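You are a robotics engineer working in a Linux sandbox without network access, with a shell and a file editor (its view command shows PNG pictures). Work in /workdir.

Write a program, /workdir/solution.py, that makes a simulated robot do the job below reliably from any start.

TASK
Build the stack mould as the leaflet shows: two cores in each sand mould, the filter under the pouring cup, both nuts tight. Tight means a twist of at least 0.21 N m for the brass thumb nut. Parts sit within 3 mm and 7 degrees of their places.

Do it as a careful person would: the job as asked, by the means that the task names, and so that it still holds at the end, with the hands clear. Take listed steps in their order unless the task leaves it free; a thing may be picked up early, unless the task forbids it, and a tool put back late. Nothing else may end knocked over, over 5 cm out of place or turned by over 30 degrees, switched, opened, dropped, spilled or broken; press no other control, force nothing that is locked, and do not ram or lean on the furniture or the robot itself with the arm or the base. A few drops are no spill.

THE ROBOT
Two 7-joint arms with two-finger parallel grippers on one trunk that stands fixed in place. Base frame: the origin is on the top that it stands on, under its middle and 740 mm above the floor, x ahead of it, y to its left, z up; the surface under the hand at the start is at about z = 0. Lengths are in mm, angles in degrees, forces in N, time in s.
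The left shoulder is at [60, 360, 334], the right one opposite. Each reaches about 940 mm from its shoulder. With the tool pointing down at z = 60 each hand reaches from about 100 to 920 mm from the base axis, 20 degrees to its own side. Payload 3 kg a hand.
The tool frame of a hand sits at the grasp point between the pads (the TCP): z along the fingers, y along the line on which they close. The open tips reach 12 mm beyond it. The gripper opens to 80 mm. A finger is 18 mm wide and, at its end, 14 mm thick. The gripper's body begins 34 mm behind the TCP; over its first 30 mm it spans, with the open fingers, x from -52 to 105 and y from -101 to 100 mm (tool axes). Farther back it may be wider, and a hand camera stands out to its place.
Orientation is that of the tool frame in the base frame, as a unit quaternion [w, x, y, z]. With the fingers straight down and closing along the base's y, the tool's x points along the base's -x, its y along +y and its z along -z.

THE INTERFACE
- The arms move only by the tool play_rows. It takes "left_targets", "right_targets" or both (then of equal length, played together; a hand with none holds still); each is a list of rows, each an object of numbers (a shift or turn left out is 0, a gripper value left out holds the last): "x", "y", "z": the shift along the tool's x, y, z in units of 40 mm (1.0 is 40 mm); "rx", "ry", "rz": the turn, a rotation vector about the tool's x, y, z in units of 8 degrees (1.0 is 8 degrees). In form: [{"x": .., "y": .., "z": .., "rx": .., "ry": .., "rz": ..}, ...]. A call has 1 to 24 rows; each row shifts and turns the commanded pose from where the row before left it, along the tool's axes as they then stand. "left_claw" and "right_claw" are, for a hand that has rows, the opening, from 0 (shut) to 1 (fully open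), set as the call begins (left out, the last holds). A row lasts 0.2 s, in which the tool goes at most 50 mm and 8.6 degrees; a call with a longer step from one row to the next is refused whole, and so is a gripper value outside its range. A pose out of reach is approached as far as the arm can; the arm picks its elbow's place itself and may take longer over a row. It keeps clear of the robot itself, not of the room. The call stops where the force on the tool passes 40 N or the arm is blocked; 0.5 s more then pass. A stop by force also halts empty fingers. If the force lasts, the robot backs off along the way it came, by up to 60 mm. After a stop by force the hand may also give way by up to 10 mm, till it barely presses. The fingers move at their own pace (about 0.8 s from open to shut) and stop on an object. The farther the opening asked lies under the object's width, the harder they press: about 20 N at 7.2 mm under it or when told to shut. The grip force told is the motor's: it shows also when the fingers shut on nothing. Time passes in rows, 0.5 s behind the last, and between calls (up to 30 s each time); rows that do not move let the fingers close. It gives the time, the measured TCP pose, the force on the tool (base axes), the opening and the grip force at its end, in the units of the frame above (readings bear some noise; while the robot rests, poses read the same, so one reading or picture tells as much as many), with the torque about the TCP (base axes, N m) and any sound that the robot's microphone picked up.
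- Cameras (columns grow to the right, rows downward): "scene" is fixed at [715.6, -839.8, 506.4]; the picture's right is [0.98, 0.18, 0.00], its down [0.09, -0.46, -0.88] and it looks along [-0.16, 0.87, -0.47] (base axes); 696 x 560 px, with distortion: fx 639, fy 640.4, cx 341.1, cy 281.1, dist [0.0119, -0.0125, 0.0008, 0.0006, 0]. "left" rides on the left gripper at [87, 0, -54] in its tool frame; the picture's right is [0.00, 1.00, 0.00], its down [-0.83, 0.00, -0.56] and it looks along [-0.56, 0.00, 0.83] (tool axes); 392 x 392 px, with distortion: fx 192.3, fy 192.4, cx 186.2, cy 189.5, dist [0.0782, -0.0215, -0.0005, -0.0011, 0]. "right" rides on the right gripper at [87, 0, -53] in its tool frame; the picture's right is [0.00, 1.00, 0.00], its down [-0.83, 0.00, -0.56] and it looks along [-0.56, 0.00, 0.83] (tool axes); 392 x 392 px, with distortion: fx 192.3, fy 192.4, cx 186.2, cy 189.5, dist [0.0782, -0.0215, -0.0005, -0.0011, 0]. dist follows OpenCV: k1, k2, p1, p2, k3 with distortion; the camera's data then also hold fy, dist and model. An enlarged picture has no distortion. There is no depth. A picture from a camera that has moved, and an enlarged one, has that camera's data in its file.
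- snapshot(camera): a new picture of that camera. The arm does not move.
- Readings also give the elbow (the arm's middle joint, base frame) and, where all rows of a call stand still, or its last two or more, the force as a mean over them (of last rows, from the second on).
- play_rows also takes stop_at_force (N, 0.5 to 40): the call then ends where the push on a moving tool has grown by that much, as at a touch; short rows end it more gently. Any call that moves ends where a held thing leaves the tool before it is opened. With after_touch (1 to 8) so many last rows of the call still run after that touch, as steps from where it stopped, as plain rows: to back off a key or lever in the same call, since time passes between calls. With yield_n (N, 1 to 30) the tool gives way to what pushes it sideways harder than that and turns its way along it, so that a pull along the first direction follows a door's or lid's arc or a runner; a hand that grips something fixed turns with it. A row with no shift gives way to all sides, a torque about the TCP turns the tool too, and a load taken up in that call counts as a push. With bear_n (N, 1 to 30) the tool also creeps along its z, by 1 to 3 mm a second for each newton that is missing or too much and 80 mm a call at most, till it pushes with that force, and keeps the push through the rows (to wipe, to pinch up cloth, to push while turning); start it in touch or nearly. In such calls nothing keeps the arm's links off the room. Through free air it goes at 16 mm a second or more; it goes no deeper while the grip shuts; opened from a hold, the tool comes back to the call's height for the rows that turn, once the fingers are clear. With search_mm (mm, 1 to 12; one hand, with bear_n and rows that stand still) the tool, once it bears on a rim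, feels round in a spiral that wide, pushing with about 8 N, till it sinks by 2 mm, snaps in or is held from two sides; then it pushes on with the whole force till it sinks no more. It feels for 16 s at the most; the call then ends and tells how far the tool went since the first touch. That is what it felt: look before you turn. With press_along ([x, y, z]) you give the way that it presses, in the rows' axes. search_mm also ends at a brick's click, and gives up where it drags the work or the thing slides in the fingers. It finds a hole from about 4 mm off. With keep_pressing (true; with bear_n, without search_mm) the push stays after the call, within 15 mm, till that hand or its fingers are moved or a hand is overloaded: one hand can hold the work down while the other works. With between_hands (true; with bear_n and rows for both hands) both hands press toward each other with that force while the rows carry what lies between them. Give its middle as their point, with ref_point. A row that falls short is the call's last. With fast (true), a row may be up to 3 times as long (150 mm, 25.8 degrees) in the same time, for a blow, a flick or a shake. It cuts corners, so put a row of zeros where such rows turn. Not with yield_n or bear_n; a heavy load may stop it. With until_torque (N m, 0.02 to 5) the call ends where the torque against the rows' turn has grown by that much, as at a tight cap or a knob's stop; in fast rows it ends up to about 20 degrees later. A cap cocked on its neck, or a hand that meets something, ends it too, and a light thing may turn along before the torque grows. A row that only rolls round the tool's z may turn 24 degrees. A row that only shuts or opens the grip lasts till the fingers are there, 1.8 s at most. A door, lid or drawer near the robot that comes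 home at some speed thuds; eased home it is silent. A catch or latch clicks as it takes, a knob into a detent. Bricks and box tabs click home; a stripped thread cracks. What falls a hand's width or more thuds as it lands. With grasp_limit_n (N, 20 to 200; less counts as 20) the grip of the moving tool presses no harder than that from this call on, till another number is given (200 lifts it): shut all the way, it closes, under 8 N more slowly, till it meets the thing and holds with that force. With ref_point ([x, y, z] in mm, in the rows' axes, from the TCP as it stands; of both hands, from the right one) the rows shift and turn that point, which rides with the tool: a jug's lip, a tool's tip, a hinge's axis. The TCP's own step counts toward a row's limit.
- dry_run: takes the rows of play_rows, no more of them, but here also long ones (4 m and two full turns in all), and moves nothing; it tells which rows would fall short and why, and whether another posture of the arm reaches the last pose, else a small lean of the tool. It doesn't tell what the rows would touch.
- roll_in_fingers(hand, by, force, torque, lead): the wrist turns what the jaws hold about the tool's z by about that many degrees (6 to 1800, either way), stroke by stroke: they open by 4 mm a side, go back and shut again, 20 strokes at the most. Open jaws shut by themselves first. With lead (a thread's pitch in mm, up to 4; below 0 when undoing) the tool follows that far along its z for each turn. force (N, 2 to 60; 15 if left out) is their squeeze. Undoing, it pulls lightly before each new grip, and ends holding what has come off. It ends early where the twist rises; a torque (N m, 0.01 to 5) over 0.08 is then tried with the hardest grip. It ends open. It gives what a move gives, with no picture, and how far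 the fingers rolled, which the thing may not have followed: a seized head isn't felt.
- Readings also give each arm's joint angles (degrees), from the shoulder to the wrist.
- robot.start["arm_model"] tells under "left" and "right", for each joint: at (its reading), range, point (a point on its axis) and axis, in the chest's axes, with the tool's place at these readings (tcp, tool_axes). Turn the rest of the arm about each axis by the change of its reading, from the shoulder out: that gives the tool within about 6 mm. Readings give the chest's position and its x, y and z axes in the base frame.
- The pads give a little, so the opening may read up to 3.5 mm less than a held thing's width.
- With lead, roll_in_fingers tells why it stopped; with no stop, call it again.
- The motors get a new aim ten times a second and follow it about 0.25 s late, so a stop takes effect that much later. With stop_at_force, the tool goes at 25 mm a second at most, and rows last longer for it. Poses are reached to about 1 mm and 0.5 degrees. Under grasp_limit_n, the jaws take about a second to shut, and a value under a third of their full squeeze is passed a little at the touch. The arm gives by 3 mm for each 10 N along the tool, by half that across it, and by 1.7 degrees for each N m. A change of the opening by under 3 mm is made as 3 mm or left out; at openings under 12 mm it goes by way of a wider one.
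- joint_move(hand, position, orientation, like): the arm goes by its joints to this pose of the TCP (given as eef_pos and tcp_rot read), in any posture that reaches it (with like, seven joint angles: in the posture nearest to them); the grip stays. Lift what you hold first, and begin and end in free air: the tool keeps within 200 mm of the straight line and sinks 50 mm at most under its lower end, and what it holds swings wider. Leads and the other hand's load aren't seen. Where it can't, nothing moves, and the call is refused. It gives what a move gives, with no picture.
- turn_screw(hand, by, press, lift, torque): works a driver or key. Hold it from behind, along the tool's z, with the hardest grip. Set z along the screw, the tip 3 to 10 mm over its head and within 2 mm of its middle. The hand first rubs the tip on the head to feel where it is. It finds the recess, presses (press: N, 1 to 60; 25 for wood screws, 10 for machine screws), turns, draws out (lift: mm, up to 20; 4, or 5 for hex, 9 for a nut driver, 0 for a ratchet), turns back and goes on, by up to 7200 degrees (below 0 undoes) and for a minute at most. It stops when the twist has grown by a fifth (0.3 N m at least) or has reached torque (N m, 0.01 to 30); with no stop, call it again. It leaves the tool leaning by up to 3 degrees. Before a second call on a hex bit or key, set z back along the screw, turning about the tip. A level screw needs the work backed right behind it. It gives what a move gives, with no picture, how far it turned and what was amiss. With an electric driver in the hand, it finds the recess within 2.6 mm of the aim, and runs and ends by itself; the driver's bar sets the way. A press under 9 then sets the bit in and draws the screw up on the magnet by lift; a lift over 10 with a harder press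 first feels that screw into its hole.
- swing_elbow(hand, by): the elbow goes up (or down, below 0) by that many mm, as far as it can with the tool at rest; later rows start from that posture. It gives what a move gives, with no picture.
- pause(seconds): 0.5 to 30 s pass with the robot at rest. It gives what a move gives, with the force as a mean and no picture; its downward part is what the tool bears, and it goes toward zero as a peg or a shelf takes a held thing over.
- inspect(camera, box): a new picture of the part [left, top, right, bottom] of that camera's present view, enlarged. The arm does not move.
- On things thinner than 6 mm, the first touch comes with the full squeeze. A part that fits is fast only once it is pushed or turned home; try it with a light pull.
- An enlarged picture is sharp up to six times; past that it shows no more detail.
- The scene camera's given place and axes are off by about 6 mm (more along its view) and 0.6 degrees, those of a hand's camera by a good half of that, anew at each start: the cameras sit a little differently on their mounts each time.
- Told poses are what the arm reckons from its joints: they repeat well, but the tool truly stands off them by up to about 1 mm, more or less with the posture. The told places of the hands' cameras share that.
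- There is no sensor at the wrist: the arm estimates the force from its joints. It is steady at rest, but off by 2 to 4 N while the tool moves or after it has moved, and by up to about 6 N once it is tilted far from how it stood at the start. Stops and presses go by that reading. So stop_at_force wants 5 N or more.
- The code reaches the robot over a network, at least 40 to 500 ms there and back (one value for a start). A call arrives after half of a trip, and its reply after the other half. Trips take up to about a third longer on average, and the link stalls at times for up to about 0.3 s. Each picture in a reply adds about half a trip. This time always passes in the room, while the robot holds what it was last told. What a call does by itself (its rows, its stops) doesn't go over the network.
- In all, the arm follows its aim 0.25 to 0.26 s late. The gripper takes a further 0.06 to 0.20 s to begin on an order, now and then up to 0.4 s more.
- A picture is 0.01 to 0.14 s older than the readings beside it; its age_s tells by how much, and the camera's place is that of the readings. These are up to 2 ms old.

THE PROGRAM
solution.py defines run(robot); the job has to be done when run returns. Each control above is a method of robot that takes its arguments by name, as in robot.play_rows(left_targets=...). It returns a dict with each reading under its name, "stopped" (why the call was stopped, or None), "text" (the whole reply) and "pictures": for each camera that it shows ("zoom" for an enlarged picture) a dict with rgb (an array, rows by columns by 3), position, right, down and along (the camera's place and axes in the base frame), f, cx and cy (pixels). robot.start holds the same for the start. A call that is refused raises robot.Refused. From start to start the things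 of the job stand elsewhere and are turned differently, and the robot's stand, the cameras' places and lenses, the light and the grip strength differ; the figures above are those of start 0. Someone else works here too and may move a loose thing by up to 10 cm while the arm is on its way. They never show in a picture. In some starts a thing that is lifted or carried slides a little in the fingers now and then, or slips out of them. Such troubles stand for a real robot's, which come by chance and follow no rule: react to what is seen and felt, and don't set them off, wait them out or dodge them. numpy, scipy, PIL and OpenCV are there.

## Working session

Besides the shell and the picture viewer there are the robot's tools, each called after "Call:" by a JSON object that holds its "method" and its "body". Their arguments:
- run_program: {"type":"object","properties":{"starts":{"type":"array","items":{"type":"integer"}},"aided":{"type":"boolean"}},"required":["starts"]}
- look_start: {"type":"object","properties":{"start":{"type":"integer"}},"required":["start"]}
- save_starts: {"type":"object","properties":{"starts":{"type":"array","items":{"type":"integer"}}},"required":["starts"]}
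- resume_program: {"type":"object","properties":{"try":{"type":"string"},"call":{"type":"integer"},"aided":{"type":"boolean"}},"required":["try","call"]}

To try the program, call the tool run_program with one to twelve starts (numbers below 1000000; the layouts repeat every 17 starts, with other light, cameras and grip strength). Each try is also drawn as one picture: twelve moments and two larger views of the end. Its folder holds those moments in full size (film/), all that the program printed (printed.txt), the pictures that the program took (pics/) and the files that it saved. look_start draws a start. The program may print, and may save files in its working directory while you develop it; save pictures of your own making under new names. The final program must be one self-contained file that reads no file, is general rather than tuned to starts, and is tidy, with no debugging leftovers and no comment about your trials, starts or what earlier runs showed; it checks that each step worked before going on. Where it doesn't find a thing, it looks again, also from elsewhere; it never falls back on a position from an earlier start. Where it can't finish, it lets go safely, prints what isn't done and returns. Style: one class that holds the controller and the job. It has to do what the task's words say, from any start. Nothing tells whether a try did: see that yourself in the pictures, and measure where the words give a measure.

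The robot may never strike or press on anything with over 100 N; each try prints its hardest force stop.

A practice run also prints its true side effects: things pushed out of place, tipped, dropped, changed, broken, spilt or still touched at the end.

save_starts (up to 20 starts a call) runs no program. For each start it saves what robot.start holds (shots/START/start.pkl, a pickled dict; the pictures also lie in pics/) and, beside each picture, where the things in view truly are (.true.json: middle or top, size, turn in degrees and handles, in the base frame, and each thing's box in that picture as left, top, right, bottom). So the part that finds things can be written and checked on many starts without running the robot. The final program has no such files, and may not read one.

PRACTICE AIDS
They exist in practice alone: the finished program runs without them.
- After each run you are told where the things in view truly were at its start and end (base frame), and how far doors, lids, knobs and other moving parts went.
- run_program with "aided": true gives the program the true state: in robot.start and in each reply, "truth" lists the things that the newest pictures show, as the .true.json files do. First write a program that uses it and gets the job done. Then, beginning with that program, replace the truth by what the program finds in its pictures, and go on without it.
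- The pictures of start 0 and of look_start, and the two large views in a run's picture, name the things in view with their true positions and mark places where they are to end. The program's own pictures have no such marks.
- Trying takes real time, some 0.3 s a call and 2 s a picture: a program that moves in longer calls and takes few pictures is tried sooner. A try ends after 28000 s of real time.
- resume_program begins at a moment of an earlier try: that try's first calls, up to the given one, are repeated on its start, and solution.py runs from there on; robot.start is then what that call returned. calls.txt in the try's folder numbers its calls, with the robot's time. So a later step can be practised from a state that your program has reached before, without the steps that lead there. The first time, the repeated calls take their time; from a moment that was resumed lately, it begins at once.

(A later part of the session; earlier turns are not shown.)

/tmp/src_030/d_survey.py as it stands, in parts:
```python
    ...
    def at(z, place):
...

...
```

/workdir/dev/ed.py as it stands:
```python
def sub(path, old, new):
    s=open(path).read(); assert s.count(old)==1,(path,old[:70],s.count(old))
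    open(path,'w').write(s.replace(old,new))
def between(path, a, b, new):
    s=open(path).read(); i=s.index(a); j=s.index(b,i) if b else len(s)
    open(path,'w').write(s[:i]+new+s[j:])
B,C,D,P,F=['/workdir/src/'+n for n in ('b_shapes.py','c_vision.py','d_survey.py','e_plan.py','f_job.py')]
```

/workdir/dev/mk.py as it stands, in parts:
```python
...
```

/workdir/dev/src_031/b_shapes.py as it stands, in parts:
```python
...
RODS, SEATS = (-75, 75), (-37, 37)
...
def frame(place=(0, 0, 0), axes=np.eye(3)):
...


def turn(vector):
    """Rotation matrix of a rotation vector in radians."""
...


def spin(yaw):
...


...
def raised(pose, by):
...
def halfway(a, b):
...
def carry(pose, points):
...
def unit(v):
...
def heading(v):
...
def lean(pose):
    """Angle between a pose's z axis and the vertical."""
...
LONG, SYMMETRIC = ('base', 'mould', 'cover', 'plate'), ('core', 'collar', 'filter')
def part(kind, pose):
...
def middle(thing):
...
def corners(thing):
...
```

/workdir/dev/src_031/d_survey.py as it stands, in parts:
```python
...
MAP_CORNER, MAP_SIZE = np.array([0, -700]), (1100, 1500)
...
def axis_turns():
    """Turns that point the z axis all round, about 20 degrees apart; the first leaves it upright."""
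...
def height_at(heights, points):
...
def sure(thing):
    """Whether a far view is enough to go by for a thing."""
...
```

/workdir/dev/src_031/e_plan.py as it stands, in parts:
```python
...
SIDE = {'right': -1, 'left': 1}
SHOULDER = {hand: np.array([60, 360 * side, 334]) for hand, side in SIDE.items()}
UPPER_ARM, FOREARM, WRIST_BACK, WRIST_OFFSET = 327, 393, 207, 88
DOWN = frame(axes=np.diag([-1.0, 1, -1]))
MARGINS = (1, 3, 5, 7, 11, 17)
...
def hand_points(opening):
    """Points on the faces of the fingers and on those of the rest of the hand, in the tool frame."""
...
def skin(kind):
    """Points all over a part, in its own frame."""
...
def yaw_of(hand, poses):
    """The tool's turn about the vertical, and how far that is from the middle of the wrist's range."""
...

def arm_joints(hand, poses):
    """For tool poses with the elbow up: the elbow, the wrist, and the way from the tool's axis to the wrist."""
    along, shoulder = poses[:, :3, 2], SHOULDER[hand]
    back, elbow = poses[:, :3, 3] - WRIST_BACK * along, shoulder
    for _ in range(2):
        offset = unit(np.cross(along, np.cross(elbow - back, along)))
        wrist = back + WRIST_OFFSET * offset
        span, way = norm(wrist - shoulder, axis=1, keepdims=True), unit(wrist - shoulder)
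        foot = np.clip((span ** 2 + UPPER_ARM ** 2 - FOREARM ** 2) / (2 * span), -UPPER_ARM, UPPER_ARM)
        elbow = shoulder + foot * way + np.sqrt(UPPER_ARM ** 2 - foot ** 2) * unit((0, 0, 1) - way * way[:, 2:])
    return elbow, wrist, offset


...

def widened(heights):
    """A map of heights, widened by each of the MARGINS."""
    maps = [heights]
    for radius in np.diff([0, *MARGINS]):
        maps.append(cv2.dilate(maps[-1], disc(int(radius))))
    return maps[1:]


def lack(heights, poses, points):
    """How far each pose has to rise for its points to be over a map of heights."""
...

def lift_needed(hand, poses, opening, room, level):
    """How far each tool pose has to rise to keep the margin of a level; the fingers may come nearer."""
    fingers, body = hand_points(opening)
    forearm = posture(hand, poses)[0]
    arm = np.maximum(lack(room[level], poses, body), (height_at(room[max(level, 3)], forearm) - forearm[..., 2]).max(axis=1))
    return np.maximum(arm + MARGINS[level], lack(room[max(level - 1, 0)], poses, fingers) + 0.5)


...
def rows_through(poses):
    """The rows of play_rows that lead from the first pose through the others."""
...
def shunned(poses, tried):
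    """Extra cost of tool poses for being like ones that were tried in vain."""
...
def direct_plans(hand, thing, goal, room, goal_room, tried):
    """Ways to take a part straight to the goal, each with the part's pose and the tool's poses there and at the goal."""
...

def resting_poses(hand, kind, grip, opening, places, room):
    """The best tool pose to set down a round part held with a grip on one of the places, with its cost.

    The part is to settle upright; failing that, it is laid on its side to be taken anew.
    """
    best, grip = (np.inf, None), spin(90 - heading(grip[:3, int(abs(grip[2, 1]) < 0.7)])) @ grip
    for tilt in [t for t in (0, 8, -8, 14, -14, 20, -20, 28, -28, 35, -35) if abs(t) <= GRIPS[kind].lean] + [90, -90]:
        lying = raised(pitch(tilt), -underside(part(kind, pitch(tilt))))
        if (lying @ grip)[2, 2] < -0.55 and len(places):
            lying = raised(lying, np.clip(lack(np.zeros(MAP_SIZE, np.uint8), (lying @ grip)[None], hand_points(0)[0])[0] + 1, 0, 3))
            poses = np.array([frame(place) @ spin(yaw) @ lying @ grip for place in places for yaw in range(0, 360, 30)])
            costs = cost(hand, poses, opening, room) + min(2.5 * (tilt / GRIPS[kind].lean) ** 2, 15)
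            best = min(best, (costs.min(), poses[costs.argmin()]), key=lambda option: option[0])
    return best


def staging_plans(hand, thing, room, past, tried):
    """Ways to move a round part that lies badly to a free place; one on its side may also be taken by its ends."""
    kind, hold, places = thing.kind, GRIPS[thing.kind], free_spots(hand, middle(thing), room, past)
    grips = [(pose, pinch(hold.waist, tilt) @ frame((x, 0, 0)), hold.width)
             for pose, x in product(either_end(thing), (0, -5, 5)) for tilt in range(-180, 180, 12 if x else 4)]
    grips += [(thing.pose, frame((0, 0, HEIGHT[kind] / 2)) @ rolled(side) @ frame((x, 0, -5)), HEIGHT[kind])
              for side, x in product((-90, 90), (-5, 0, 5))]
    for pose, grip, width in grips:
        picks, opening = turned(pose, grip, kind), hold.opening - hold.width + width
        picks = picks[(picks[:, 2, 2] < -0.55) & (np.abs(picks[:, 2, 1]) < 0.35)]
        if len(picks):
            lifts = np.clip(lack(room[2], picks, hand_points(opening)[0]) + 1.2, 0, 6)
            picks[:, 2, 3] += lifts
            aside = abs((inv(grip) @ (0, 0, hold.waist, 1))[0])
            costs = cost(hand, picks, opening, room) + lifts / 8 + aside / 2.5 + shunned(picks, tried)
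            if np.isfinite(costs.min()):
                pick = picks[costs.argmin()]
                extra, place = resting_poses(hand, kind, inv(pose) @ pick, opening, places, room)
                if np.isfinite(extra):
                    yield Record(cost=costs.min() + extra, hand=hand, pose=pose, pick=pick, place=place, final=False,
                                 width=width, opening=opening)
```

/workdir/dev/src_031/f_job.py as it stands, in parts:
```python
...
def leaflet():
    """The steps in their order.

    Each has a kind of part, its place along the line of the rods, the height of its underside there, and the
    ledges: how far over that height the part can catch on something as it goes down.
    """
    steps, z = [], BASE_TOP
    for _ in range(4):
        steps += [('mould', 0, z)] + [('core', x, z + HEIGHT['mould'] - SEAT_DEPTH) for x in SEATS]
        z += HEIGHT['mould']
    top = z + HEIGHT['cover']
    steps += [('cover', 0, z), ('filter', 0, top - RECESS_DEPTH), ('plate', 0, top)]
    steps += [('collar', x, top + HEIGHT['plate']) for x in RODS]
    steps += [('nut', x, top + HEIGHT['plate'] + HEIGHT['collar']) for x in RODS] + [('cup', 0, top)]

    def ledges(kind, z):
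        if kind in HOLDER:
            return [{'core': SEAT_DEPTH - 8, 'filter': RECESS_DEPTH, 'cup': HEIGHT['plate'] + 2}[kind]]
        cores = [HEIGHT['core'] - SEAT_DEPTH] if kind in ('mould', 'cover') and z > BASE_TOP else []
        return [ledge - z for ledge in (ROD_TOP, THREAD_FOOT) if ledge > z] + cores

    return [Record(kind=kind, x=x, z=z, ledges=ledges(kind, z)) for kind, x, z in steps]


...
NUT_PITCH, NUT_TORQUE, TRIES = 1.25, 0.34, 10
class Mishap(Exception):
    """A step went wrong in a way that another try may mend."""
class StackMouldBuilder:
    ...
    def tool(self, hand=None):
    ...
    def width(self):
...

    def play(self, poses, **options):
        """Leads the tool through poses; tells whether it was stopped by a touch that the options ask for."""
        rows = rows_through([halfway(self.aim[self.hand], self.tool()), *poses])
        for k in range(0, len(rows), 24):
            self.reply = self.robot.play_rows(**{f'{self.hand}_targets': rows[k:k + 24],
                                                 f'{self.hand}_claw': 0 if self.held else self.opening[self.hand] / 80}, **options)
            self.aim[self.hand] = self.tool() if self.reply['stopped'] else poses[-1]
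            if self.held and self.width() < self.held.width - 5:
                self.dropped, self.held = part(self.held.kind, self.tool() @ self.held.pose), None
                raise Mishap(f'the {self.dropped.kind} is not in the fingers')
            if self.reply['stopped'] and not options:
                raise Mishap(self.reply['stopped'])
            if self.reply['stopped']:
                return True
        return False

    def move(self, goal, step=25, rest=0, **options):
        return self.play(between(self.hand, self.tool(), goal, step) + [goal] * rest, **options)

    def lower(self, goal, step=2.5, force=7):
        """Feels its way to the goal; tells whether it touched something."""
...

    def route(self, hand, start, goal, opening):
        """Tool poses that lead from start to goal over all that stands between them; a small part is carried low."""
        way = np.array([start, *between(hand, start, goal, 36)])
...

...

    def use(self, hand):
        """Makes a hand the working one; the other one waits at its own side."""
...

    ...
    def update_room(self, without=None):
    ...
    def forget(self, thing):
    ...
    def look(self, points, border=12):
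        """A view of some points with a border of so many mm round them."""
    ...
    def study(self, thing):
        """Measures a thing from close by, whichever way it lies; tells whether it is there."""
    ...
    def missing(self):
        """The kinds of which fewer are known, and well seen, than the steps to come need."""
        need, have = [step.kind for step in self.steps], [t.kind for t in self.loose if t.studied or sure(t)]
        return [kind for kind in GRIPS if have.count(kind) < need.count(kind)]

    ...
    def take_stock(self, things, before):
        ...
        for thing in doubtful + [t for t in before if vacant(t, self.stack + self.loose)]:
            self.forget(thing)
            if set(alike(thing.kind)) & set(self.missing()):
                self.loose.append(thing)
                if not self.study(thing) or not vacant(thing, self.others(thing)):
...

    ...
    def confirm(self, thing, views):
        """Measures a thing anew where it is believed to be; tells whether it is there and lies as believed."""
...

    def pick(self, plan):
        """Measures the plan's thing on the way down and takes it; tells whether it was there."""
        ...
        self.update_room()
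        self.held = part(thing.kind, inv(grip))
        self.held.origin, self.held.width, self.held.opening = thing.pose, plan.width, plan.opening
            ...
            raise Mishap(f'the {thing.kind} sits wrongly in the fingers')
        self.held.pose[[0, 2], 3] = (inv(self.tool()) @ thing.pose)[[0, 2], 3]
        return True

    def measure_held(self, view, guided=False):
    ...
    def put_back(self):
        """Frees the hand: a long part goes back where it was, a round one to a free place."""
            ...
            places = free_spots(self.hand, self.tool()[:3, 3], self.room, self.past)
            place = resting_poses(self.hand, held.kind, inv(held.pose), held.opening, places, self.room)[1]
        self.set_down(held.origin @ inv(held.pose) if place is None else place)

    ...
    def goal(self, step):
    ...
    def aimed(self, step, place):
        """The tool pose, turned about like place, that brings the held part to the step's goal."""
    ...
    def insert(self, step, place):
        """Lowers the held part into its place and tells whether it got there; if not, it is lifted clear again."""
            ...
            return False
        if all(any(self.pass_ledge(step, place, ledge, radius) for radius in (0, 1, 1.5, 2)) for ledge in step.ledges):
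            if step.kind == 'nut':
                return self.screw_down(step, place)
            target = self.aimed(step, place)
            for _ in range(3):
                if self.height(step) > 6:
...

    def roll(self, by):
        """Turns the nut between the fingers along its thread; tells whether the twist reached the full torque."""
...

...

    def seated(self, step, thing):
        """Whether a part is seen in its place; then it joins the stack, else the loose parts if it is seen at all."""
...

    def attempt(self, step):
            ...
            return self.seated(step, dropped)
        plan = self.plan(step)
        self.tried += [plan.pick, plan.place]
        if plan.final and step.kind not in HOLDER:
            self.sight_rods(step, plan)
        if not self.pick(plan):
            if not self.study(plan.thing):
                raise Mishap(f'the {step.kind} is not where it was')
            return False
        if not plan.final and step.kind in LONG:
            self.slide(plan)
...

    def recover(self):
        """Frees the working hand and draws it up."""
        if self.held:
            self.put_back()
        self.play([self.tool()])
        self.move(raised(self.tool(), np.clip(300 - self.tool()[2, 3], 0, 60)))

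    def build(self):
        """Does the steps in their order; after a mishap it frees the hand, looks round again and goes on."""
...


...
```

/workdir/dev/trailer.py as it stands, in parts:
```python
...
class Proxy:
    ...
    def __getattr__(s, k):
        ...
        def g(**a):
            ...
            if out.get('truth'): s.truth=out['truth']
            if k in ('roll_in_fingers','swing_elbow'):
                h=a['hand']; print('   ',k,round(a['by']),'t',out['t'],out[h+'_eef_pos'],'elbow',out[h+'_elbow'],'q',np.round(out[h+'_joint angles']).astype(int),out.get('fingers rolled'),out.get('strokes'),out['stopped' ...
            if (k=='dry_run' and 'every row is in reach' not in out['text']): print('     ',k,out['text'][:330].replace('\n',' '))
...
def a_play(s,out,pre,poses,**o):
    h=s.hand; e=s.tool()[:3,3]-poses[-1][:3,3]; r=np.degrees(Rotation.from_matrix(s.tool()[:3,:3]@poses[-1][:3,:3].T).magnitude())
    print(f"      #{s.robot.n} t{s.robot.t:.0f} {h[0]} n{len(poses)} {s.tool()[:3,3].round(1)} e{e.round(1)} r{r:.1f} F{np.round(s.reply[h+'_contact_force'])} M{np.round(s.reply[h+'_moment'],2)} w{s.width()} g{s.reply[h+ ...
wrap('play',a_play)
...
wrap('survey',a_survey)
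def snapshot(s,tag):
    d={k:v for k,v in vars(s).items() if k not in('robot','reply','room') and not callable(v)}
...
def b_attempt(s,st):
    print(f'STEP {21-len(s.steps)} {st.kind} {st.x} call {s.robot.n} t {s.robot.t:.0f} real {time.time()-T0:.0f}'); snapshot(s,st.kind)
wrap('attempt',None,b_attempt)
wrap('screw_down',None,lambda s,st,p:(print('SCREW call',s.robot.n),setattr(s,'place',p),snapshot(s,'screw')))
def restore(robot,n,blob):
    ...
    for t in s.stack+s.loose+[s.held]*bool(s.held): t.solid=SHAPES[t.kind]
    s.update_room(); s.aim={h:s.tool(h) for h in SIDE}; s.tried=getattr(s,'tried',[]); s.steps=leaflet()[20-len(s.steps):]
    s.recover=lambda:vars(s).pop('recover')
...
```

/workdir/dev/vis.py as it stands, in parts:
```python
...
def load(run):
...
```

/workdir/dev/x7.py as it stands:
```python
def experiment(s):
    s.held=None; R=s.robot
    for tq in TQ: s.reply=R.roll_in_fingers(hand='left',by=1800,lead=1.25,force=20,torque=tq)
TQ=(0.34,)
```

Call:
{"method": "resume_program", "body": {"try": "031_start59", "call": 576}}

```text
start 59: the program ran to its end; ended at 1060 s after 1 calls; force stops 0; side effects: none; picture: runs/033_start59/film.png
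truly, at the start (base frame, mm): mould stack base middle [430.0, 53.0, 97.0], turned 174.0 degrees; sand mould middle [472.0, -354.0, 22.0], turned -58.0 degrees; white core middle [637.0, -345.0, 12.0], turned -131.0 degrees; white core middle [598.0, -298.0, 22.0], turned -180.0 degrees; sand mould middle [465.0, -190.0, 24.0], turned 180.0 degrees; white core middle [618.0, -265.0, 22.0], turned 147.0 degrees; white core middle [633.0, -194.0, 22.0], turned 120.0 degrees; sand mould middle [483.0, -104.0, 24.0], turned 5.0 degrees; white core middle [638.0, -127.0, 22.0], turned -23.0 degrees; white core middle [647.0, -160.0, 22.0], turned 90.0 degrees; sand mould middle [491.0, 276.0, 24.0], turned -174.0 degrees; white core middle [714.0, -280.0, 8.0], turned -90.0 degrees; white core middle [623.0, -78.0, 22.0], turned 178.0 degrees; brown cover mould middle [465.0, 370.0, 22.0], turned 180.0 degrees; foam filter middle [580.0, 185.0, 9.0], turned 74.0 degrees; blue clamp plate middle [465.0, 458.0, 24.0], turned 180.0 degrees
truly, at the end (base frame, mm): mould stack base middle [430.0, 53.0, 97.0], turned 174.0 degrees; sand mould middle [430.0, 52.0, 115.0], turned -6.0 degrees; sand mould middle [430.0, 52.0, 87.0], turned 174.0 degrees; sand mould middle [429.0, 52.0, 31.0], turned -6.0 degrees; sand mould middle [429.0, 52.0, 59.0], turned 174.0 degrees; brown cover mould middle [430.0, 53.0, 141.0], turned 174.0 degrees; foam filter middle [430.0, 53.0, 156.0], turned 74.0 degrees; blue clamp plate middle [429.0, 53.0, 157.0], turned 174.0 degrees; spacer collar middle [504.0, 45.0, 167.0], turned 91.0 degrees; spacer collar middle [355.0, 61.0, 167.0], turned -45.0 degrees; pouring cup middle [658.0, 331.0, 36.0], turned -81.0 degrees; brass thumb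 nut middle [504.0, 45.0, 180.0], turned -52.0 degrees; brass thumb nut middle [647.0, 512.0, 13.0], turned -72.0 degrees; sand mould board middle [520.0, -190.0, 5.0], turned 90.0 degrees; stack mould leaflet middle [180.0, 66.0, 133.0], turned 94.0 degrees; mould clamp board middle [520.0, 370.0, 10.0], turned 90.0 degrees
    roll_in_fingers 1800 t 1059.8 [504.1, 44.9, 187.9] elbow [218.9, 338.0, 618.9] q [ -16   18   52  127  -21   44 -163] 149.0 3 the twist at the wrist rose to the torque asked for 
END t 1059.8 real 278 left 3 surveys 2
```

```bash
cd /workdir; sed -i "s/^TQ=.*/TQ=(0.21,)/" dev/x7.py; python dev/mk.py exp=dev/x7.py resume=031_start59:572
```

```text
1647 lines
```

Call:
{"method": "resume_program", "body": {"try": "031_start59", "call": 576}}

```text
start 59: the program ran to its end; ended at 1060 s after 1 calls; force stops 0; side effects: none; picture: runs/034_start59/film.png
truly, at the start (base frame, mm): mould stack base middle [430.0, 53.0, 97.0], turned 174.0 degrees; sand mould middle [472.0, -354.0, 22.0], turned -58.0 degrees; white core middle [637.0, -345.0, 12.0], turned -131.0 degrees; white core middle [598.0, -298.0, 22.0], turned -180.0 degrees; sand mould middle [465.0, -190.0, 24.0], turned 180.0 degrees; white core middle [618.0, -265.0, 22.0], turned 147.0 degrees; white core middle [633.0, -194.0, 22.0], turned 120.0 degrees; sand mould middle [483.0, -104.0, 24.0], turned 5.0 degrees; white core middle [638.0, -127.0, 22.0], turned -23.0 degrees; white core middle [647.0, -160.0, 22.0], turned 90.0 degrees; sand mould middle [491.0, 276.0, 24.0], turned -174.0 degrees; white core middle [714.0, -280.0, 8.0], turned -90.0 degrees; white core middle [623.0, -78.0, 22.0], turned 178.0 degrees; brown cover mould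 middle [465.0, 370.0, 22.0], turned 180.0 degrees; foam filter middle [580.0, 185.0, 9.0], turned 74.0 degrees; blue clamp plate middle [465.0, 458.0, 24.0], turned 180.0 degrees
truly, at the end (base frame, mm): mould stack base middle [430.0, 53.0, 97.0], turned 174.0 degrees; sand mould middle [430.0, 52.0, 115.0], turned -6.0 degrees; sand mould middle [430.0, 52.0, 87.0], turned 174.0 degrees; sand mould middle [429.0, 52.0, 31.0], turned -6.0 degrees; sand mould middle [429.0, 52.0, 59.0], turned 174.0 degrees; brown cover mould middle [430.0, 53.0, 141.0], turned 174.0 degrees; foam filter middle [430.0, 53.0, 156.0], turned 74.0 degrees; blue clamp plate middle [429.0, 53.0, 157.0], turned 174.0 degrees; spacer collar middle [504.0, 45.0, 167.0], turned 91.0 degrees; spacer collar middle [355.0, 61.0, 167.0], turned -45.0 degrees; pouring cup middle [658.0, 331.0, 36.0], turned -81.0 degrees; brass thumb nut middle [504.0, 45.0, 180.0], turned -42.0 degrees; brass thumb nut middle [647.0, 512.0, 13.0], turned -72.0 degrees; sand mould board middle [520.0, -190.0, 5.0], turned 90.0 degrees; stack mould leaflet middle [180.0, 66.0, 133.0], turned 94.0 degrees; mould clamp board middle [520.0, 370.0, 10.0], turned 90.0 degrees
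    roll_in_fingers 1800 t 1059.7 [504.3, 44.9, 187.8] elbow [214.9, 333.0, 619.9] q [ -14   17   50  127  -20   44 -151] 149.0 3 the twist at the wrist rose to the torque asked for 
END t 1059.7 real 252 left 3 surveys 2
```

```bash
cd /workdir
cat > /tmp/e1.py <<'E'
exec(open('dev/ed.py').read())
between(P,'def arm_joints','def widened','''def arm_joints(hand, poses, swivel=0):
    """The arm for tool poses, with its elbow up or swivelled from there by an angle.

    Gives the elbow, the wrist, and the ways from the tool's axis to the wrist and from the wrist up the forearm.
    """
    along, shoulder, swivel = poses[:, :3, 2], SHOULDER[hand], np.radians(swivel)
    back = poses[:, :3, 3] - WRIST_BACK * along
    upward = unit(shoulder - back) + (0, 0, 0.5)
    for _ in range(3):
        offset = unit(np.cross(along, np.cross(upward, along)))
        wrist = back + WRIST_OFFSET * offset
        span, way = norm(wrist - shoulder, axis=1, keepdims=True), unit(wrist - shoulder)
        foot = np.clip((span ** 2 + UPPER_ARM ** 2 - FOREARM ** 2) / (2 * span), -UPPER_ARM, UPPER_ARM)
        up = unit((0, 0, 1) - way * way[:, 2:])
        up = np.cos(swivel) * up + np.sin(swivel) * np.cross(way, up)
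        elbow = shoulder + foot * way + np.sqrt(UPPER_ARM ** 2 - foot ** 2) * up
        upward = unit(elbow - wrist + FOREARM_KINK * np.cross(np.cross(up, way), elbow - wrist))
    return elbow, wrist, offset, upward


def forearm(hand, poses, swivel):
    """Points on the underside of the forearm, which bulges inward at the wrist, as the elbow swivels either way."""
    balls = []
    for angle in (-swivel, 0, swivel):
        _, wrist, offset, upward = arm_joints(hand, poses, angle)
        inward = -SIDE[hand] * np.cross(poses[:, :3, 2], offset)
        balls += [wrist - 25 * offset] + [wrist + a * upward + b * inward for a, b in ((0, 75), (70, 70), (140, 50), (210, 10))]
    return np.float32(np.concatenate([ball[:, None] + BOWL for ball in balls], axis=1))


def strain(hand, poses):
    """How hard each tool pose is for the arm (inf: too hard)."""
    elbow, wrist, offset, upward = arm_joints(hand, poses)
    along, out = poses[:, :3, 2], wrist - SHOULDER[hand]
    roll = np.degrees(np.arctan2(-(offset * poses[:, :3, 1]).sum(axis=1), (offset * poses[:, :3, 0]).sum(axis=1)))
    twist = np.maximum(np.abs(yaw_of(hand, poses)[1]), np.abs((180 - roll + 45 * SIDE[hand]) % 360 - 180))
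    askew = np.degrees(np.arccos(np.clip((np.cross(along, offset) * unit(np.cross(elbow - wrist, out))).sum(axis=1), -1, 1)))
    span, across = norm(out, axis=1), np.maximum(-poses[:, 1, 3] * SIDE[hand], 0)
    near = np.minimum(norm(out[:, :2], axis=1), norm(wrist[:, :2], axis=1))
    strains = (twist / 140) ** 4 + (askew / 60) ** 2 + np.exp((span - 705) / 12) + np.exp((255 - near) / 25) + (across / 120) ** 2
    straight = (upward * along).sum(axis=1) < -0.96
    return np.where((twist > 150) | (askew > 95) | straight | (span > 714) | (near < NEAREST) | (across > 250), np.inf, strains)


def clear_of_robot():
    """Map of the places that lie far enough from the trunk and the shoulders for a hand to get there."""
    cells = np.moveaxis(np.indices(MAP_SIZE), 0, 2) + MAP_CORNER
    return np.all([norm(cells - place[:2], axis=2) > 125 for place in (np.zeros(2), *SHOULDER.values())], axis=0)


''')
sub(P,"UPPER_ARM, FOREARM, WRIST_BACK, WRIST_OFFSET = 327, 393, 207, 88\n","""UPPER_ARM, FOREARM, FOREARM_KINK, WRIST_BACK, WRIST_OFFSET, NEAREST = 327, 393, 0.215, 207, 88, 215
BOWL = 56 * np.array([axes[:, 2] for axes in axis_turns() if axes[2, 2] < 0.01])
""")
between(P,'def lift_needed','def between','''def lift_needed(hand, poses, opening, room, level, swivel=25):
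    """How far each tool pose has to rise to keep the margin of a level; the fingers may come nearer."""
    (fingers, body), arm = hand_points(opening), forearm(hand, poses, swivel)
    rest = np.maximum(lack(room[level], poses, body), (height_at(room[max(level, 3)], arm) - arm[..., 2]).max(axis=1))
    return np.maximum(rest + MARGINS[level], lack(room[max(level - 1, 0)], poses, fingers) + 0.5)


def cost(hand, poses, opening, room):
    """How bad each tool pose is, by the arm's strain, the hand's slant and the room round it; inf rules it out."""
    slant, roll = np.degrees(np.arccos(np.clip(-poses[:, 2, 2], -1, 1))), np.abs(poses[:, 2, 1])
    costs = np.where((slant < 56) & (roll < 0.35), strain(hand, poses) + (slant / 45) ** 2 + (roll / 0.2) ** 2, np.inf)
    live, margins = np.flatnonzero(np.isfinite(costs)), np.full(len(poses), 1e-9)
    for level in range(1, len(MARGINS)):
        if len(live):
            live = live[lift_needed(hand, poses[live], opening, room, level) <= 0]
            margins[live] = MARGINS[level]
    return np.where(margins > 1, costs + 12 / margins, np.inf)


''')
E
python /tmp/e1.py; cat dev/base.py | head -30; cat > dev/t_arm.py <<'E'
import pickle,glob,numpy as np
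exec(''.join(open(f).read() for f in sorted(glob.glob('/workdir/src/[a-z]_*.py'))))
from scipy.optimize import least_squares
M=pickle.load(open('/workdir/shots/0/start.pkl','rb'))['arm_model']
def fk(h,q):
    m=M[h]; T=np.eye(4); out=[]
    for a,p,q0,qi in zip(m['axis'],m['point'],m['at'],q):
        p=np.array(p)+(0,0,334); out.append((carry(T,p),T[:3,:3]@a))
        T=T@frame(p)@frame(axes=turn(np.radians(qi-q0)*unit(np.array(a))))@frame(-p)
    return T@frame(np.array(m['tcp'])+(0,0,334),Rotation.from_matrix(np.array(m['tool_axes']).T).as_matrix()),out
if __name__=='__main__':
    np.set_printoptions(suppress=True,precision=1); rng=np.random.default_rng(0)
    for h in SIDE:
        E=[]
        for k in range(4000):
            q=[rng.uniform(-20,60),rng.uniform(-30,70),0,rng.uniform(40,172),rng.uniform(-110,110),rng.uniform(5,110),rng.uniform(-200,110)]
            T,J=fk(h,q)
            if T[2,2]>-0.55: continue
            e,w,o,u=[x[0] for x in arm_joints(h,T[None])]; s=strain(h,T[None])[0]
            if np.isfinite(s): E.append((norm(w-J[5][0]),norm(e-J[3][0]),abs(q[4]),q[5],q[3],q[6],(-SIDE[h]*np.cross(T[:3,2],o))@J[5][1]))
        E=np.array(E); print(h,len(E)); print(np.percentile(E,[0,1,50,95,99,100],axis=0))
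    for pos,q in (((617,30.1,49.5),[48,58,-5,-46]),((610.9,36.7,81.7),[53,55,-11,-49])):
        for seed in (-60,60):
            r=least_squares(lambda x:fk('right',[*q[:3],*x,q[3]])[0][:3,3]-pos,[100,seed,40]); T,J=fk('right',[*q[:3],*r.x,q[3]])
            P=forearm('right',T[None],0)[0].reshape(15,-1,3); C=P[:,-1]+(0,0,56)
            print(r.x,r.cost,T[:3,2].round(2),'ball dist',norm(C[:5]-(482.8,30.2,194),axis=1),'strain',strain('right',T[None]))
E
python dev/t_arm.py
```

```text
import numpy as np, time, pickle
from scipy.spatial.transform import Rotation as Rot
DOWN=np.diag([-1.,1.,-1.])
def Rz(a): return Rot.from_euler('z',a,degrees=True).as_matrix()
def Ry(a): return Rot.from_euler('y',a,degrees=True).as_matrix()
def Rx(a): return Rot.from_euler('x',a,degrees=True).as_matrix()
def q2R(q): return Rot.from_quat([q[1],q[2],q[3],q[0]]).as_matrix()
def R2q(R):
    q=Rot.from_matrix(R).as_quat(); return [float(q[3]),float(q[0]),float(q[1]),float(q[2])]
class B:
    def __init__(s,robot):
        s.r=robot; s.last=robot.start; s.log=[]; s.cmd={h:s.pose(h) for h in('left','right')}; s.quiet=False
    def pose(s,h): return np.array(s.last[h+'_eef_pos'],float), q2R(s.last[h+'_tcp_rot'])
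    def rows(s,p0,R0,p1,R1,step=45,turn=8):
        rv=Rot.from_matrix(R0.T@R1).as_rotvec()
        n=max(1,int(np.ceil(max(np.linalg.norm(p1-p0)/step,np.degrees(np.linalg.norm(rv))/turn))))
        out=[];R=R0
        for i in range(n):
            d=R.T@(p1-p0)/n/40; w=np.degrees(rv)/n/8
            out.append(dict(zip(['x','y','z','rx','ry','rz'],map(float,np.r_[d,w]))))
            R=R@Rot.from_rotvec(rv/n).as_matrix()
        return out
    def go(s,h,p,R=None,claw=None,step=45,turn=8,hold=0,**kw):
        p0,R0=s.cmd[h]
        if R is None: R=R0
        p=np.array(p,float)
        rows=s.rows(p0,R0,p,R,step,turn)+[{'x':0}]*hold
        while rows:
            a={h+'_targets':rows[:24]}; rows=rows[24:]
            if claw is not None: a[h+'_claw']=claw
right 1168
[[   0.     0.3    0.    15.    41.8 -198.7    0.9]
 [   0.     0.3    0.8   16.7   45.  -188.     1. ]
 [   0.4    0.6   30.8   53.7  111.   -44.3    1. ]
 [   9.7    2.6   85.7  101.5  160.6   81.2    1. ]
 [  22.3    4.7   98.7  108.3  168.7   96.8    1. ]
 [  46.2    7.6  108.   109.9  171.5  103.1    1. ]]
left 1168
[[   0.     0.4    0.     8.2   41.  -197.8   -1. ]
 [   0.     0.4    0.6   16.9   42.3 -190.9   -1. ]
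 [   0.4    0.7   31.1   54.3  108.9  -35.9   -1. ]
 [  11.3    2.6   83.1  103.3  161.4   87.4   -1. ]
 [  22.9    4.9   97.4  109.2  168.9  101.1   -1. ]
 [  77.4   10.2  108.7  110.   171.3  104.    -0.6]]
[ 73.2 -35.3  73.8] 3.0519450701190505e-26 [ 0.2 -0.7 -0.7] ball dist [111.7  92.7  95.4 138.  201.3] strain [0.5]
[ 73.2 -35.3  73.8] 4.0908052992097018e-19 [ 0.2 -0.7 -0.7] ball dist [111.7  92.7  95.4 138.  201.3] strain [0.5]
[ 74.7 -29.6  74.6] 6.805660801522713e-26 [ 0.2 -0.7 -0.7] ball dist [128.8 110.8 122.6 165.6 227.3] strain [0.5]
[ 74.7 -29.6  74.6] 1.8590374543330102e-18 [ 0.2 -0.7 -0.7] ball dist [128.8 110.8 122.6 165.6 227.3] strain [0.5]
```

```bash
cd /workdir; cat > /tmp/t.py <<'E'
import sys; sys.path.insert(0,'dev')
from t_arm import *
np.set_printoptions(suppress=True,precision=0)
for pos,q in (((617,30.1,49.5),[48,58,-5,-46]),((610.9,36.7,81.7),[53,55,-11,-49])):
    r=least_squares(lambda x:fk('right',[*q[:3],*x,q[3]])[0][:3,3]-pos,[100,0,40]); T,J=fk('right',[*q[:3],*r.x,q[3]])
    P=forearm('right',T[None],0)[0].reshape(15,-1,3); C=(P[:,-1]+(0,0,56))[:5]
    print(C,J[5][0],J[3][0])
    for rod in ((482.8,30.2,194),(423.2,167.8,194)): print(norm(C-rod,axis=1))
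E
python /tmp/t.py; grep -E "^ +base" runs/031_start53/printed.txt; cat dev/state.py | head -30
```

```text
[[540. 119. 231.]
 [465. 120. 207.]
 [431.  82. 256.]
 [410.  39. 311.]
 [406.  -8. 376.]] [525. 101. 242.] [ 274. -133.  432.]
[112.  93.  95. 138. 201.]
[132.  65. 106. 174. 254.]
[[534. 126. 263.]
 [459. 129. 239.]
 [425.  88. 285.]
 [403.  44. 339.]
 [398.  -6. 402.]] [517. 110. 273.] [ 256. -126.  449.]
[129. 111. 123. 166. 227.]
[138.  70. 121. 191. 272.]
     base [453.2  99.4  97. ] yaw 113.4 lean 0.0 s0.72
exec(open('/workdir/dev/vis.py').read())
import zlib
def states(run): return pickle.load(open(glob.glob(f'/workdir/runs/{run}*')[0]+'/states.pkl','rb'))
def state(run,n=None):
    S=states(run); n=max(k for k in S if n is None or k<=n)
    d=Record(**pickle.loads(zlib.decompress(S[n][1]))); d.bench=np.float32(d.bench); d.past=np.float32(d.past); d.call=n
    for t in d.stack+d.loose: t.solid=SHAPES[t.kind]
    return d
def mapimg(d,scale=0.6):
    h=draw_heights(d.bench,d.stack+d.loose)
    im=cv2.applyColorMap(np.uint8(np.sqrt(h.clip(0,280)/280)*255),cv2.COLORMAP_TURBO)[...,::-1].copy()
    im[d.past>0]//=2
    for x in range(0,1100,100): cv2.line(im,(0,x),(20,x),(255,255,255),2); cv2.putText(im,str(x),(22,x+8),0,0.8,(255,255,255),2)
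    for y in range(0,1500,100): cv2.putText(im,str(y-700),(y-25,1090),0,0.8,(255,255,255),2)
    return cv2.resize(im,None,fx=scale,fy=scale,interpolation=cv2.INTER_AREA)
if __name__=='__main__' and sys.argv[0].endswith('state.py'):
    mont([mapimg(state(*(a.split(':')[0],int(a.split(':')[1])) if ':' in a else (a,)),0.5) for a in sys.argv[1:]],'/tmp/m.png',2,1)
```

```bash
cd /workdir; cat > /tmp/e2.py <<'E'
exec(open('dev/ed.py').read())
sub(P,"BOWL = 56 *","BOWL = 62 *")
sub(P,"((0, 75), (70, 70), (140, 50), (210, 10))","((0, 80), (70, 70), (140, 45), (210, 10))")
between(F,"    def play(self","    def move(self",'''    def at(self, pose, reach=8, angle=5):
        """Whether the tool is within so many mm and degrees of a pose."""
        off = inv(pose) @ self.tool()
        return norm(off[:3, 3]) < reach and Rotation.from_matrix(off[:3, :3]).magnitude() < np.radians(angle)

    def play(self, poses, **options):
        """Leads the tool through poses as far as it gets; tells whether it was stopped by a touch that the options ask for."""
        for leg in (poses[k:k + 24] for k in range(0, len(poses), 24)):
            rows = rows_through([halfway(self.aim[self.hand], self.tool()), *leg])
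            self.reply = self.robot.play_rows(**{f'{self.hand}_targets': rows,
                                                 f'{self.hand}_claw': 0 if self.held else self.opening[self.hand] / 80}, **options)
            short = self.reply['stopped'] or not self.at(leg[-1])
            self.aim[self.hand] = self.tool() if short else leg[-1]
            if self.held and self.width() < self.held.width - 5:
                self.dropped, self.held = part(self.held.kind, self.tool() @ self.held.pose), None
                raise Mishap(f'the {self.dropped.kind} is not in the fingers')
            if self.reply['stopped'] and not options:
                raise Mishap(self.reply['stopped'])
            if short:
                break
        return bool(self.reply['stopped'])

''')
between(F,"    def route(self","    def use(self",'''    def route(self, goal):
        """Tool poses that lead over all that stands on the way, to the goal or above it; a small part is carried low."""
        hand, start, opening = self.hand, self.tool(), self.opening[self.hand]
        way = np.array([start, *between(hand, start, goal, 36)])
        if self.held and self.held.kind not in LONG:
            way[:-1, 2, 3] = np.minimum(way[:-1, 2, 3], start[2, 3] + 15)
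        out = (arm_joints(hand, way)[1] - SHOULDER[hand])[1:-1, :2]
        way[1:-1, :2, 3] += unit(out) * np.maximum(NEAREST + 25 - norm(out, axis=1, keepdims=True), 0)
        lifts = lift_needed(hand, way, opening, self.room, len(MARGINS) - 1, 45)
        lifts = np.maximum(lifts, lack(self.room[-1], way, hand_points(opening)[0]) + 15)
        if self.held:
            lifts = np.maximum(lifts, lack(self.room[-1], way, carry(self.held.pose, skin(self.held.kind))) + 15)
        if lifts.max() > 0 or self.held:
            heights, k = ndimage.maximum_filter1d(way[:, 2, 3] + np.maximum(lifts + 5, 0), 3), np.arange(len(way))
            way[:, 2, 3] = (heights - 30 * np.abs(k - k[:, None])).max(axis=1)
        return [*between(hand, start, way[0], 30), *[p for a, b in zip(way, way[1:]) for p in between(hand, a, b, 47, 8.2)], way[-1]]

    def unwind(self, goal):
        """Takes the arm by its joints into its plain posture, high up and pointing toward the goal."""
        bearing = heading(goal[:3, 3] - SHOULDER[self.hand])
        pose = frame(SHOULDER[self.hand]) @ spin(bearing) @ frame((560, 0, 30)) @ DOWN
        self.play(self.route(pose))
        x, y, z, w = Rotation.from_matrix(pose[:3, :3]).as_quat()
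        self.reply = self.robot.joint_move(hand=self.hand, position=pose[:3, 3].tolist(), orientation=[w, x, y, z],
                                           like=[float(-SIDE[self.hand] * bearing), 0, 0, 112, 0, 68, 0])
        self.aim[self.hand] = self.tool()

    def travel(self, goal, opening=None):
        """Takes the working hand to the goal through free air, and lets it come to rest with its elbow up."""
        self.opening[self.hand] = opening or self.opening[self.hand]
        way = self.route(goal)
        self.play(way)
        joints = np.abs(self.reply[f'{self.hand}_joint angles'])
        if not self.at(way[-1]) or (not self.held and (joints[2] > 100 or joints[4] > 130)):
            self.unwind(goal)
            self.play(self.route(goal))
        sag = arm_joints(self.hand, self.tool()[None])[0][0, 2] - self.reply[f'{self.hand}_elbow'][2]
        if sag > 18:
            self.reply = self.robot.swing_elbow(hand=self.hand, by=float(sag))
        if norm((self.tool() - goal)[:2, 3]) > 8:
            raise Mishap('the arm does not get there')
        if not self.at(goal, 2, 2):
            self.move(goal, 15, 1)

''')
sub(F,'''        need, have = [step.kind for step in self.steps], [t.kind for t in self.loose if t.studied or sure(t)]
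''','''        need = [kind for kind, _, _ in {(step.kind, step.x, step.z) for step in leaflet()}]
        have = [t.kind for t in self.stack] + [t.kind for t in self.loose if t.studied or sure(t)]
''')
sub(F,'"""The kinds of which fewer are known, and well seen, than the steps to come need."""','"""The kinds of which fewer are known, and well seen, than the leaflet needs."""')
sub(F,"for x in RODS] + [('cup', 0, top)]","for x in (*RODS, RODS[0])] + [('cup', 0, top)]")
sub(F,'''    """The steps in their order.
''','''    """The steps in their order; the first nut is tightened once more after the second.
''')
between(F,"    def roll(self","    def seated(self",'''    def roll(self, by, torque=NUT_TORQUE):
        """Turns the nut between the fingers along its thread; tells whether the twist reached the torque."""
        self.reply = self.robot.roll_in_fingers(hand=self.hand, by=by, lead=float(np.sign(by)) * NUT_PITCH, force=20, torque=torque)
        self.aim[self.hand] = self.tool()
        return 'rose to the torque' in (self.reply['stopped'] or '')

    def screw_down(self, seat):
        """Turns the nut between the fingers tight, at the tool pose seat, and draws the hand up; one that binds is backed off."""
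        self.held, torque = None, NUT_TORQUE
        for _ in range(8):
            tight, gap = self.roll(int(np.clip(400 + 300 * (self.tool() - seat)[2, 3], 400, 1800)), torque), (self.tool() - seat)[2, 3]
            if gap < (2 if tight else -4):
                break
            if tight:
                self.roll(-200)
            elif gap < 0:
                torque = max(torque - 0.04, NUT_TORQUE - 0.08)
        self.play([self.tool()])
        self.move(raised(self.tool(), 35), 12, 1)
        if not tight or gap >= 2:
            raise Mishap('the nut does not come tight')

    def tighten(self, step, nut):
        """Turns a nut tight that is on its rod already; tells whether it is in its place then."""
        self.update_room(nut)
        plans = [plan for hand in SIDE for plan in direct_plans(hand, nut, nut.pose, self.room, self.room, self.tried)]
        if not plans:
            raise Mishap('the nut cannot be gripped')
        plan = min(plans, key=lambda plan: plan.cost)
        self.use(plan.hand)
        self.tried, plan.thing = self.tried + [plan.pick], nut
        if not self.reach_for(plan):
            raise Mishap('the nut is not where it was')
        self.screw_down(raised(self.tool(), self.goal(step)[2, 3] - nut.pose[2, 3]))
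        self.forget(nut)
        self.stack = [t for t in self.stack if t is not nut]
        return self.seated(step, nut)

''')
sub(F,'''                return self.screw_down(step, place)
            target = self.aimed(step, place)
''','''                self.lower(target, 1.5, 5)
                self.reply = self.robot.play_rows(**{f'{self.hand}_targets': [{'rz': 2}] * 4}, bear_n=4)
                self.screw_down(target)
                return True
''')
sub(F,'''for ledge in step.ledges):
            if step.kind == 'nut':''','''for ledge in step.ledges):
            target = self.aimed(step, place)
            if step.kind == 'nut':''')
between(F,"    def pick(self, plan)","        self.forget(thing)\n        self.update_room()\n        self.held = part",'''    def reach_for(self, plan):
        """Brings the open fingers round the plan's thing, measuring it on the way down; tells whether it was there."""
        thing, grip, views = plan.thing, inv(plan.thing.pose) @ plan.pick, []
        clear = corners(thing)[:, 2].max() - carry(plan.pick, hand_points(plan.opening)[0])[:, 2].min() + 8
        self.update_room()
        self.travel(raised(plan.pick, clear + 45), plan.opening)
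        for height in (clear, 0.6 * clear):
            views.append(self.look(corners(thing), 15))
            if not self.confirm(thing, views):
                return False
            if self.lower(raised(thing.pose @ grip, height), 5):
                raise Mishap(f'something is in the way over the {thing.kind}')
        plan.pick = thing.pose @ grip
        if self.lower(plan.pick, 3) and self.tool()[2, 3] > plan.pick[2, 3] + 2.5:
            raise Mishap(f'something is in the way beside the {thing.kind}')
        return True

    def grasp(self, plan):
        """Closes the fingers on the plan's thing."""
        thing = plan.thing
''')
sub(F,"self.held = part(thing.kind, inv(grip))","self.held = part(thing.kind, inv(plan.pick) @ thing.pose)")
sub(F,'''(inv(self.tool()) @ thing.pose)[[0, 2], 3]
        return True
''','''(inv(self.tool()) @ thing.pose)[[0, 2], 3]
''')
sub(F,'''        if not self.pick(plan):
            if not self.study(plan.thing):
                raise Mishap(f'the {step.kind} is not where it was')
            return False
''','''        if not self.reach_for(plan):
            if not self.study(plan.thing):
                raise Mishap(f'the {step.kind} is not where it was')
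            return False
        self.grasp(plan)
''')
sub(F,'''        plan = self.plan(step)
        self.tried +=''','''        for nut in self.stack + self.loose:
            if step.kind == nut.kind == 'nut' and norm((middle(nut) - self.goal(step)[:3, 3])[:2]) < 4 and lean(nut.pose) < 8:
                return self.tighten(step, nut)
        plan = self.plan(step)
        self.tried +=''')
between(F,"    def recover(self)","    def build(self)",'''    def recover(self):
        """Draws the working hand up and frees it."""
        self.play([self.tool()])
        self.lower(raised(self.tool(), np.clip(300 - self.tool()[2, 3], 0, 40)), 5, 15)
        if self.held:
            self.put_back()

''')
sub(P,"def resting_poses(hand, kind, grip, opening, places, room):","def resting_poses(hand, kind, grip, opening, places, room, tried):")
sub(P,"costs = cost(hand, poses, opening, room) + min(2.5","costs = cost(hand, poses, opening, room) + shunned(poses, tried) + min(2.5")
sub(P,"inv(pose) @ pick, opening, places, room)","inv(pose) @ pick, opening, places, room, tried)")
sub(F,"held.opening, places, self.room)[1]\n","held.opening, places, self.room, self.tried)[1]\n            self.tried += [] if place is None else [place]\n")
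E
python /tmp/e2.py; sed -i "s/np.round(s.reply\[h+'_joint angles'\]).astype(int)\[\[0,1,2,6\]\]/np.round(s.reply[h+'_joint angles']).astype(int)/; s/if k in ('roll_in_fingers','swing_elbow'):/if k in ('roll_in_fingers','swing_elbow','joint_move'):/; s/round(a\['by'\])/round(a.get('by',0))/; s/wrap('screw_down',None,lambda s,st,p:/wrap('screw_down',None,lambda s,p:/; s/{21-len(s.steps)}/{22-len(s.steps)}/" dev/trailer.py; sed -i "s/s.steps=leaflet()\[20-len(s.steps):\]/s.steps=leaflet()[21-len(s.steps)-getattr(s,'old',1)*(len(s.steps)>1):]/; s/^def snapshot(s,tag):/def snapshot(s,tag):\n    s.old=0/" dev/trailer.py; python dev/mk.py; cat dev/t_plan.py dev/par.sh
```

```text
1713 lines
exec(open('/workdir/dev/vis.py').read())
STEP={'mould':(0,17),'core':(37,31),'cover':(0,129),'filter':(0,147),'plate':(0,153),'collar':(75,161),'nut':(75,173),'cup':(0,153)}
def info(h,p): return f"{p[:3,3].round()} tw {yaw_of(h,p)[1]:.0f} tilt {np.degrees(np.arcsin(p[2,0])):.0f} roll {np.degrees(np.arcsin(p[2,1])):.0f}"
def layout(s):
    S,past,bench,F=pickle.load(open(f'/tmp/sv{s}.pkl','rb'))
    bench=bench_heights(S,past,[f for f in F if f.kind in LONG and f.score>0.4])
    want=dict(base=1,mould=4,cover=1,plate=1,core=8,filter=1,collar=2,nut=2,cup=1)
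    for f in F:
        if f.kind in ('core','filter') and middle(f)[0]>750 and middle(f)[1]>0: f.kind='collar'; f.solid=SHAPES['collar']; f.pose=frame((*middle(f)[:2],10))
    F=[f for k,n in want.items() for f in sorted([f for f in F if f.kind==k and (height_at(widened(bench)[-1],middle(f))<50)],key=lambda f:-f.score)[:n]]
    for f in F:
        if f.kind=='core':
            t=min([t for t in truth(s) if t['name']=='white core'],key=lambda t:norm(middle(f)-t['centre']))
            if norm(middle(f)-t['centre'])<20: f.pose=frame(t['centre'])@spin(t['yaw']-90)@pitch(t['tilt'])@frame((0,0,-12))
    return past,bench,F
if __name__=='__main__':
  for s in map(int,sys.argv[1:]):
    s%=17
    past,bench,F=layout(s); base=F[0]; print('==',s); t0=time.time()
    done=[base]; left=F[1:]
    for n,step in enumerate(leaflet()):
      goal=base.pose@frame((step.x,0,step.z))
      for k in range(3):
        things=sorted((t for t in left if t.kind==step.kind),key=lambda t:norm(middle(t)-goal[:3,3])); P=[]
        for staging in (0,1):
            for t in things:
                room=widened(draw_heights(bench,done+[f for f in left if f is not t]))
                if not staging: P=[p for h in SIDE for p in direct_plans(h,t,goal,room,widened(draw_heights(bench,left)) if t.kind=='mould' else room,[])]
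                else: P=[p for h in SIDE for p in (sliding_plans(h,t,room,[]) if t.kind in LONG else staging_plans(h,t,room,past,[]))]
                if P: break
            if P: break
        if not P:
            print(' ',n+1,'NONE',step.kind,[desc(t) for t in things]); left=[f for f in left if not things or f is not things[0]]; break
        p=min(P,key=lambda p:p.cost)
        if p.cost>6.5 or not p.final: print(f'  {n+1} {t.kind} lean {lean(t.pose):.0f} {p.hand[0]} {"" if p.final else "STAGE"} c{p.cost:.1f}',info(p.hand,p.pick),'->',info(p.hand,p.place))
        if p.final: left=[f for f in left if f is not t]; break
        t.pose=p.place@inv(p.pick)@p.pose
        if lean(t.pose)<60: t.pose=frame((*middle(t)[:2],height_at(bench,middle(t))))
      done.append(part(step.kind,goal))
export OMP_NUM_THREADS=1
(python $1 17 18 19 20 21 22 23 24 25 > /tmp/a.txt 2>&1 & python $1 26 27 28 29 30 31 32 33 > /tmp/b.txt 2>&1; wait); cat /tmp/a.txt /tmp/b.txt
```

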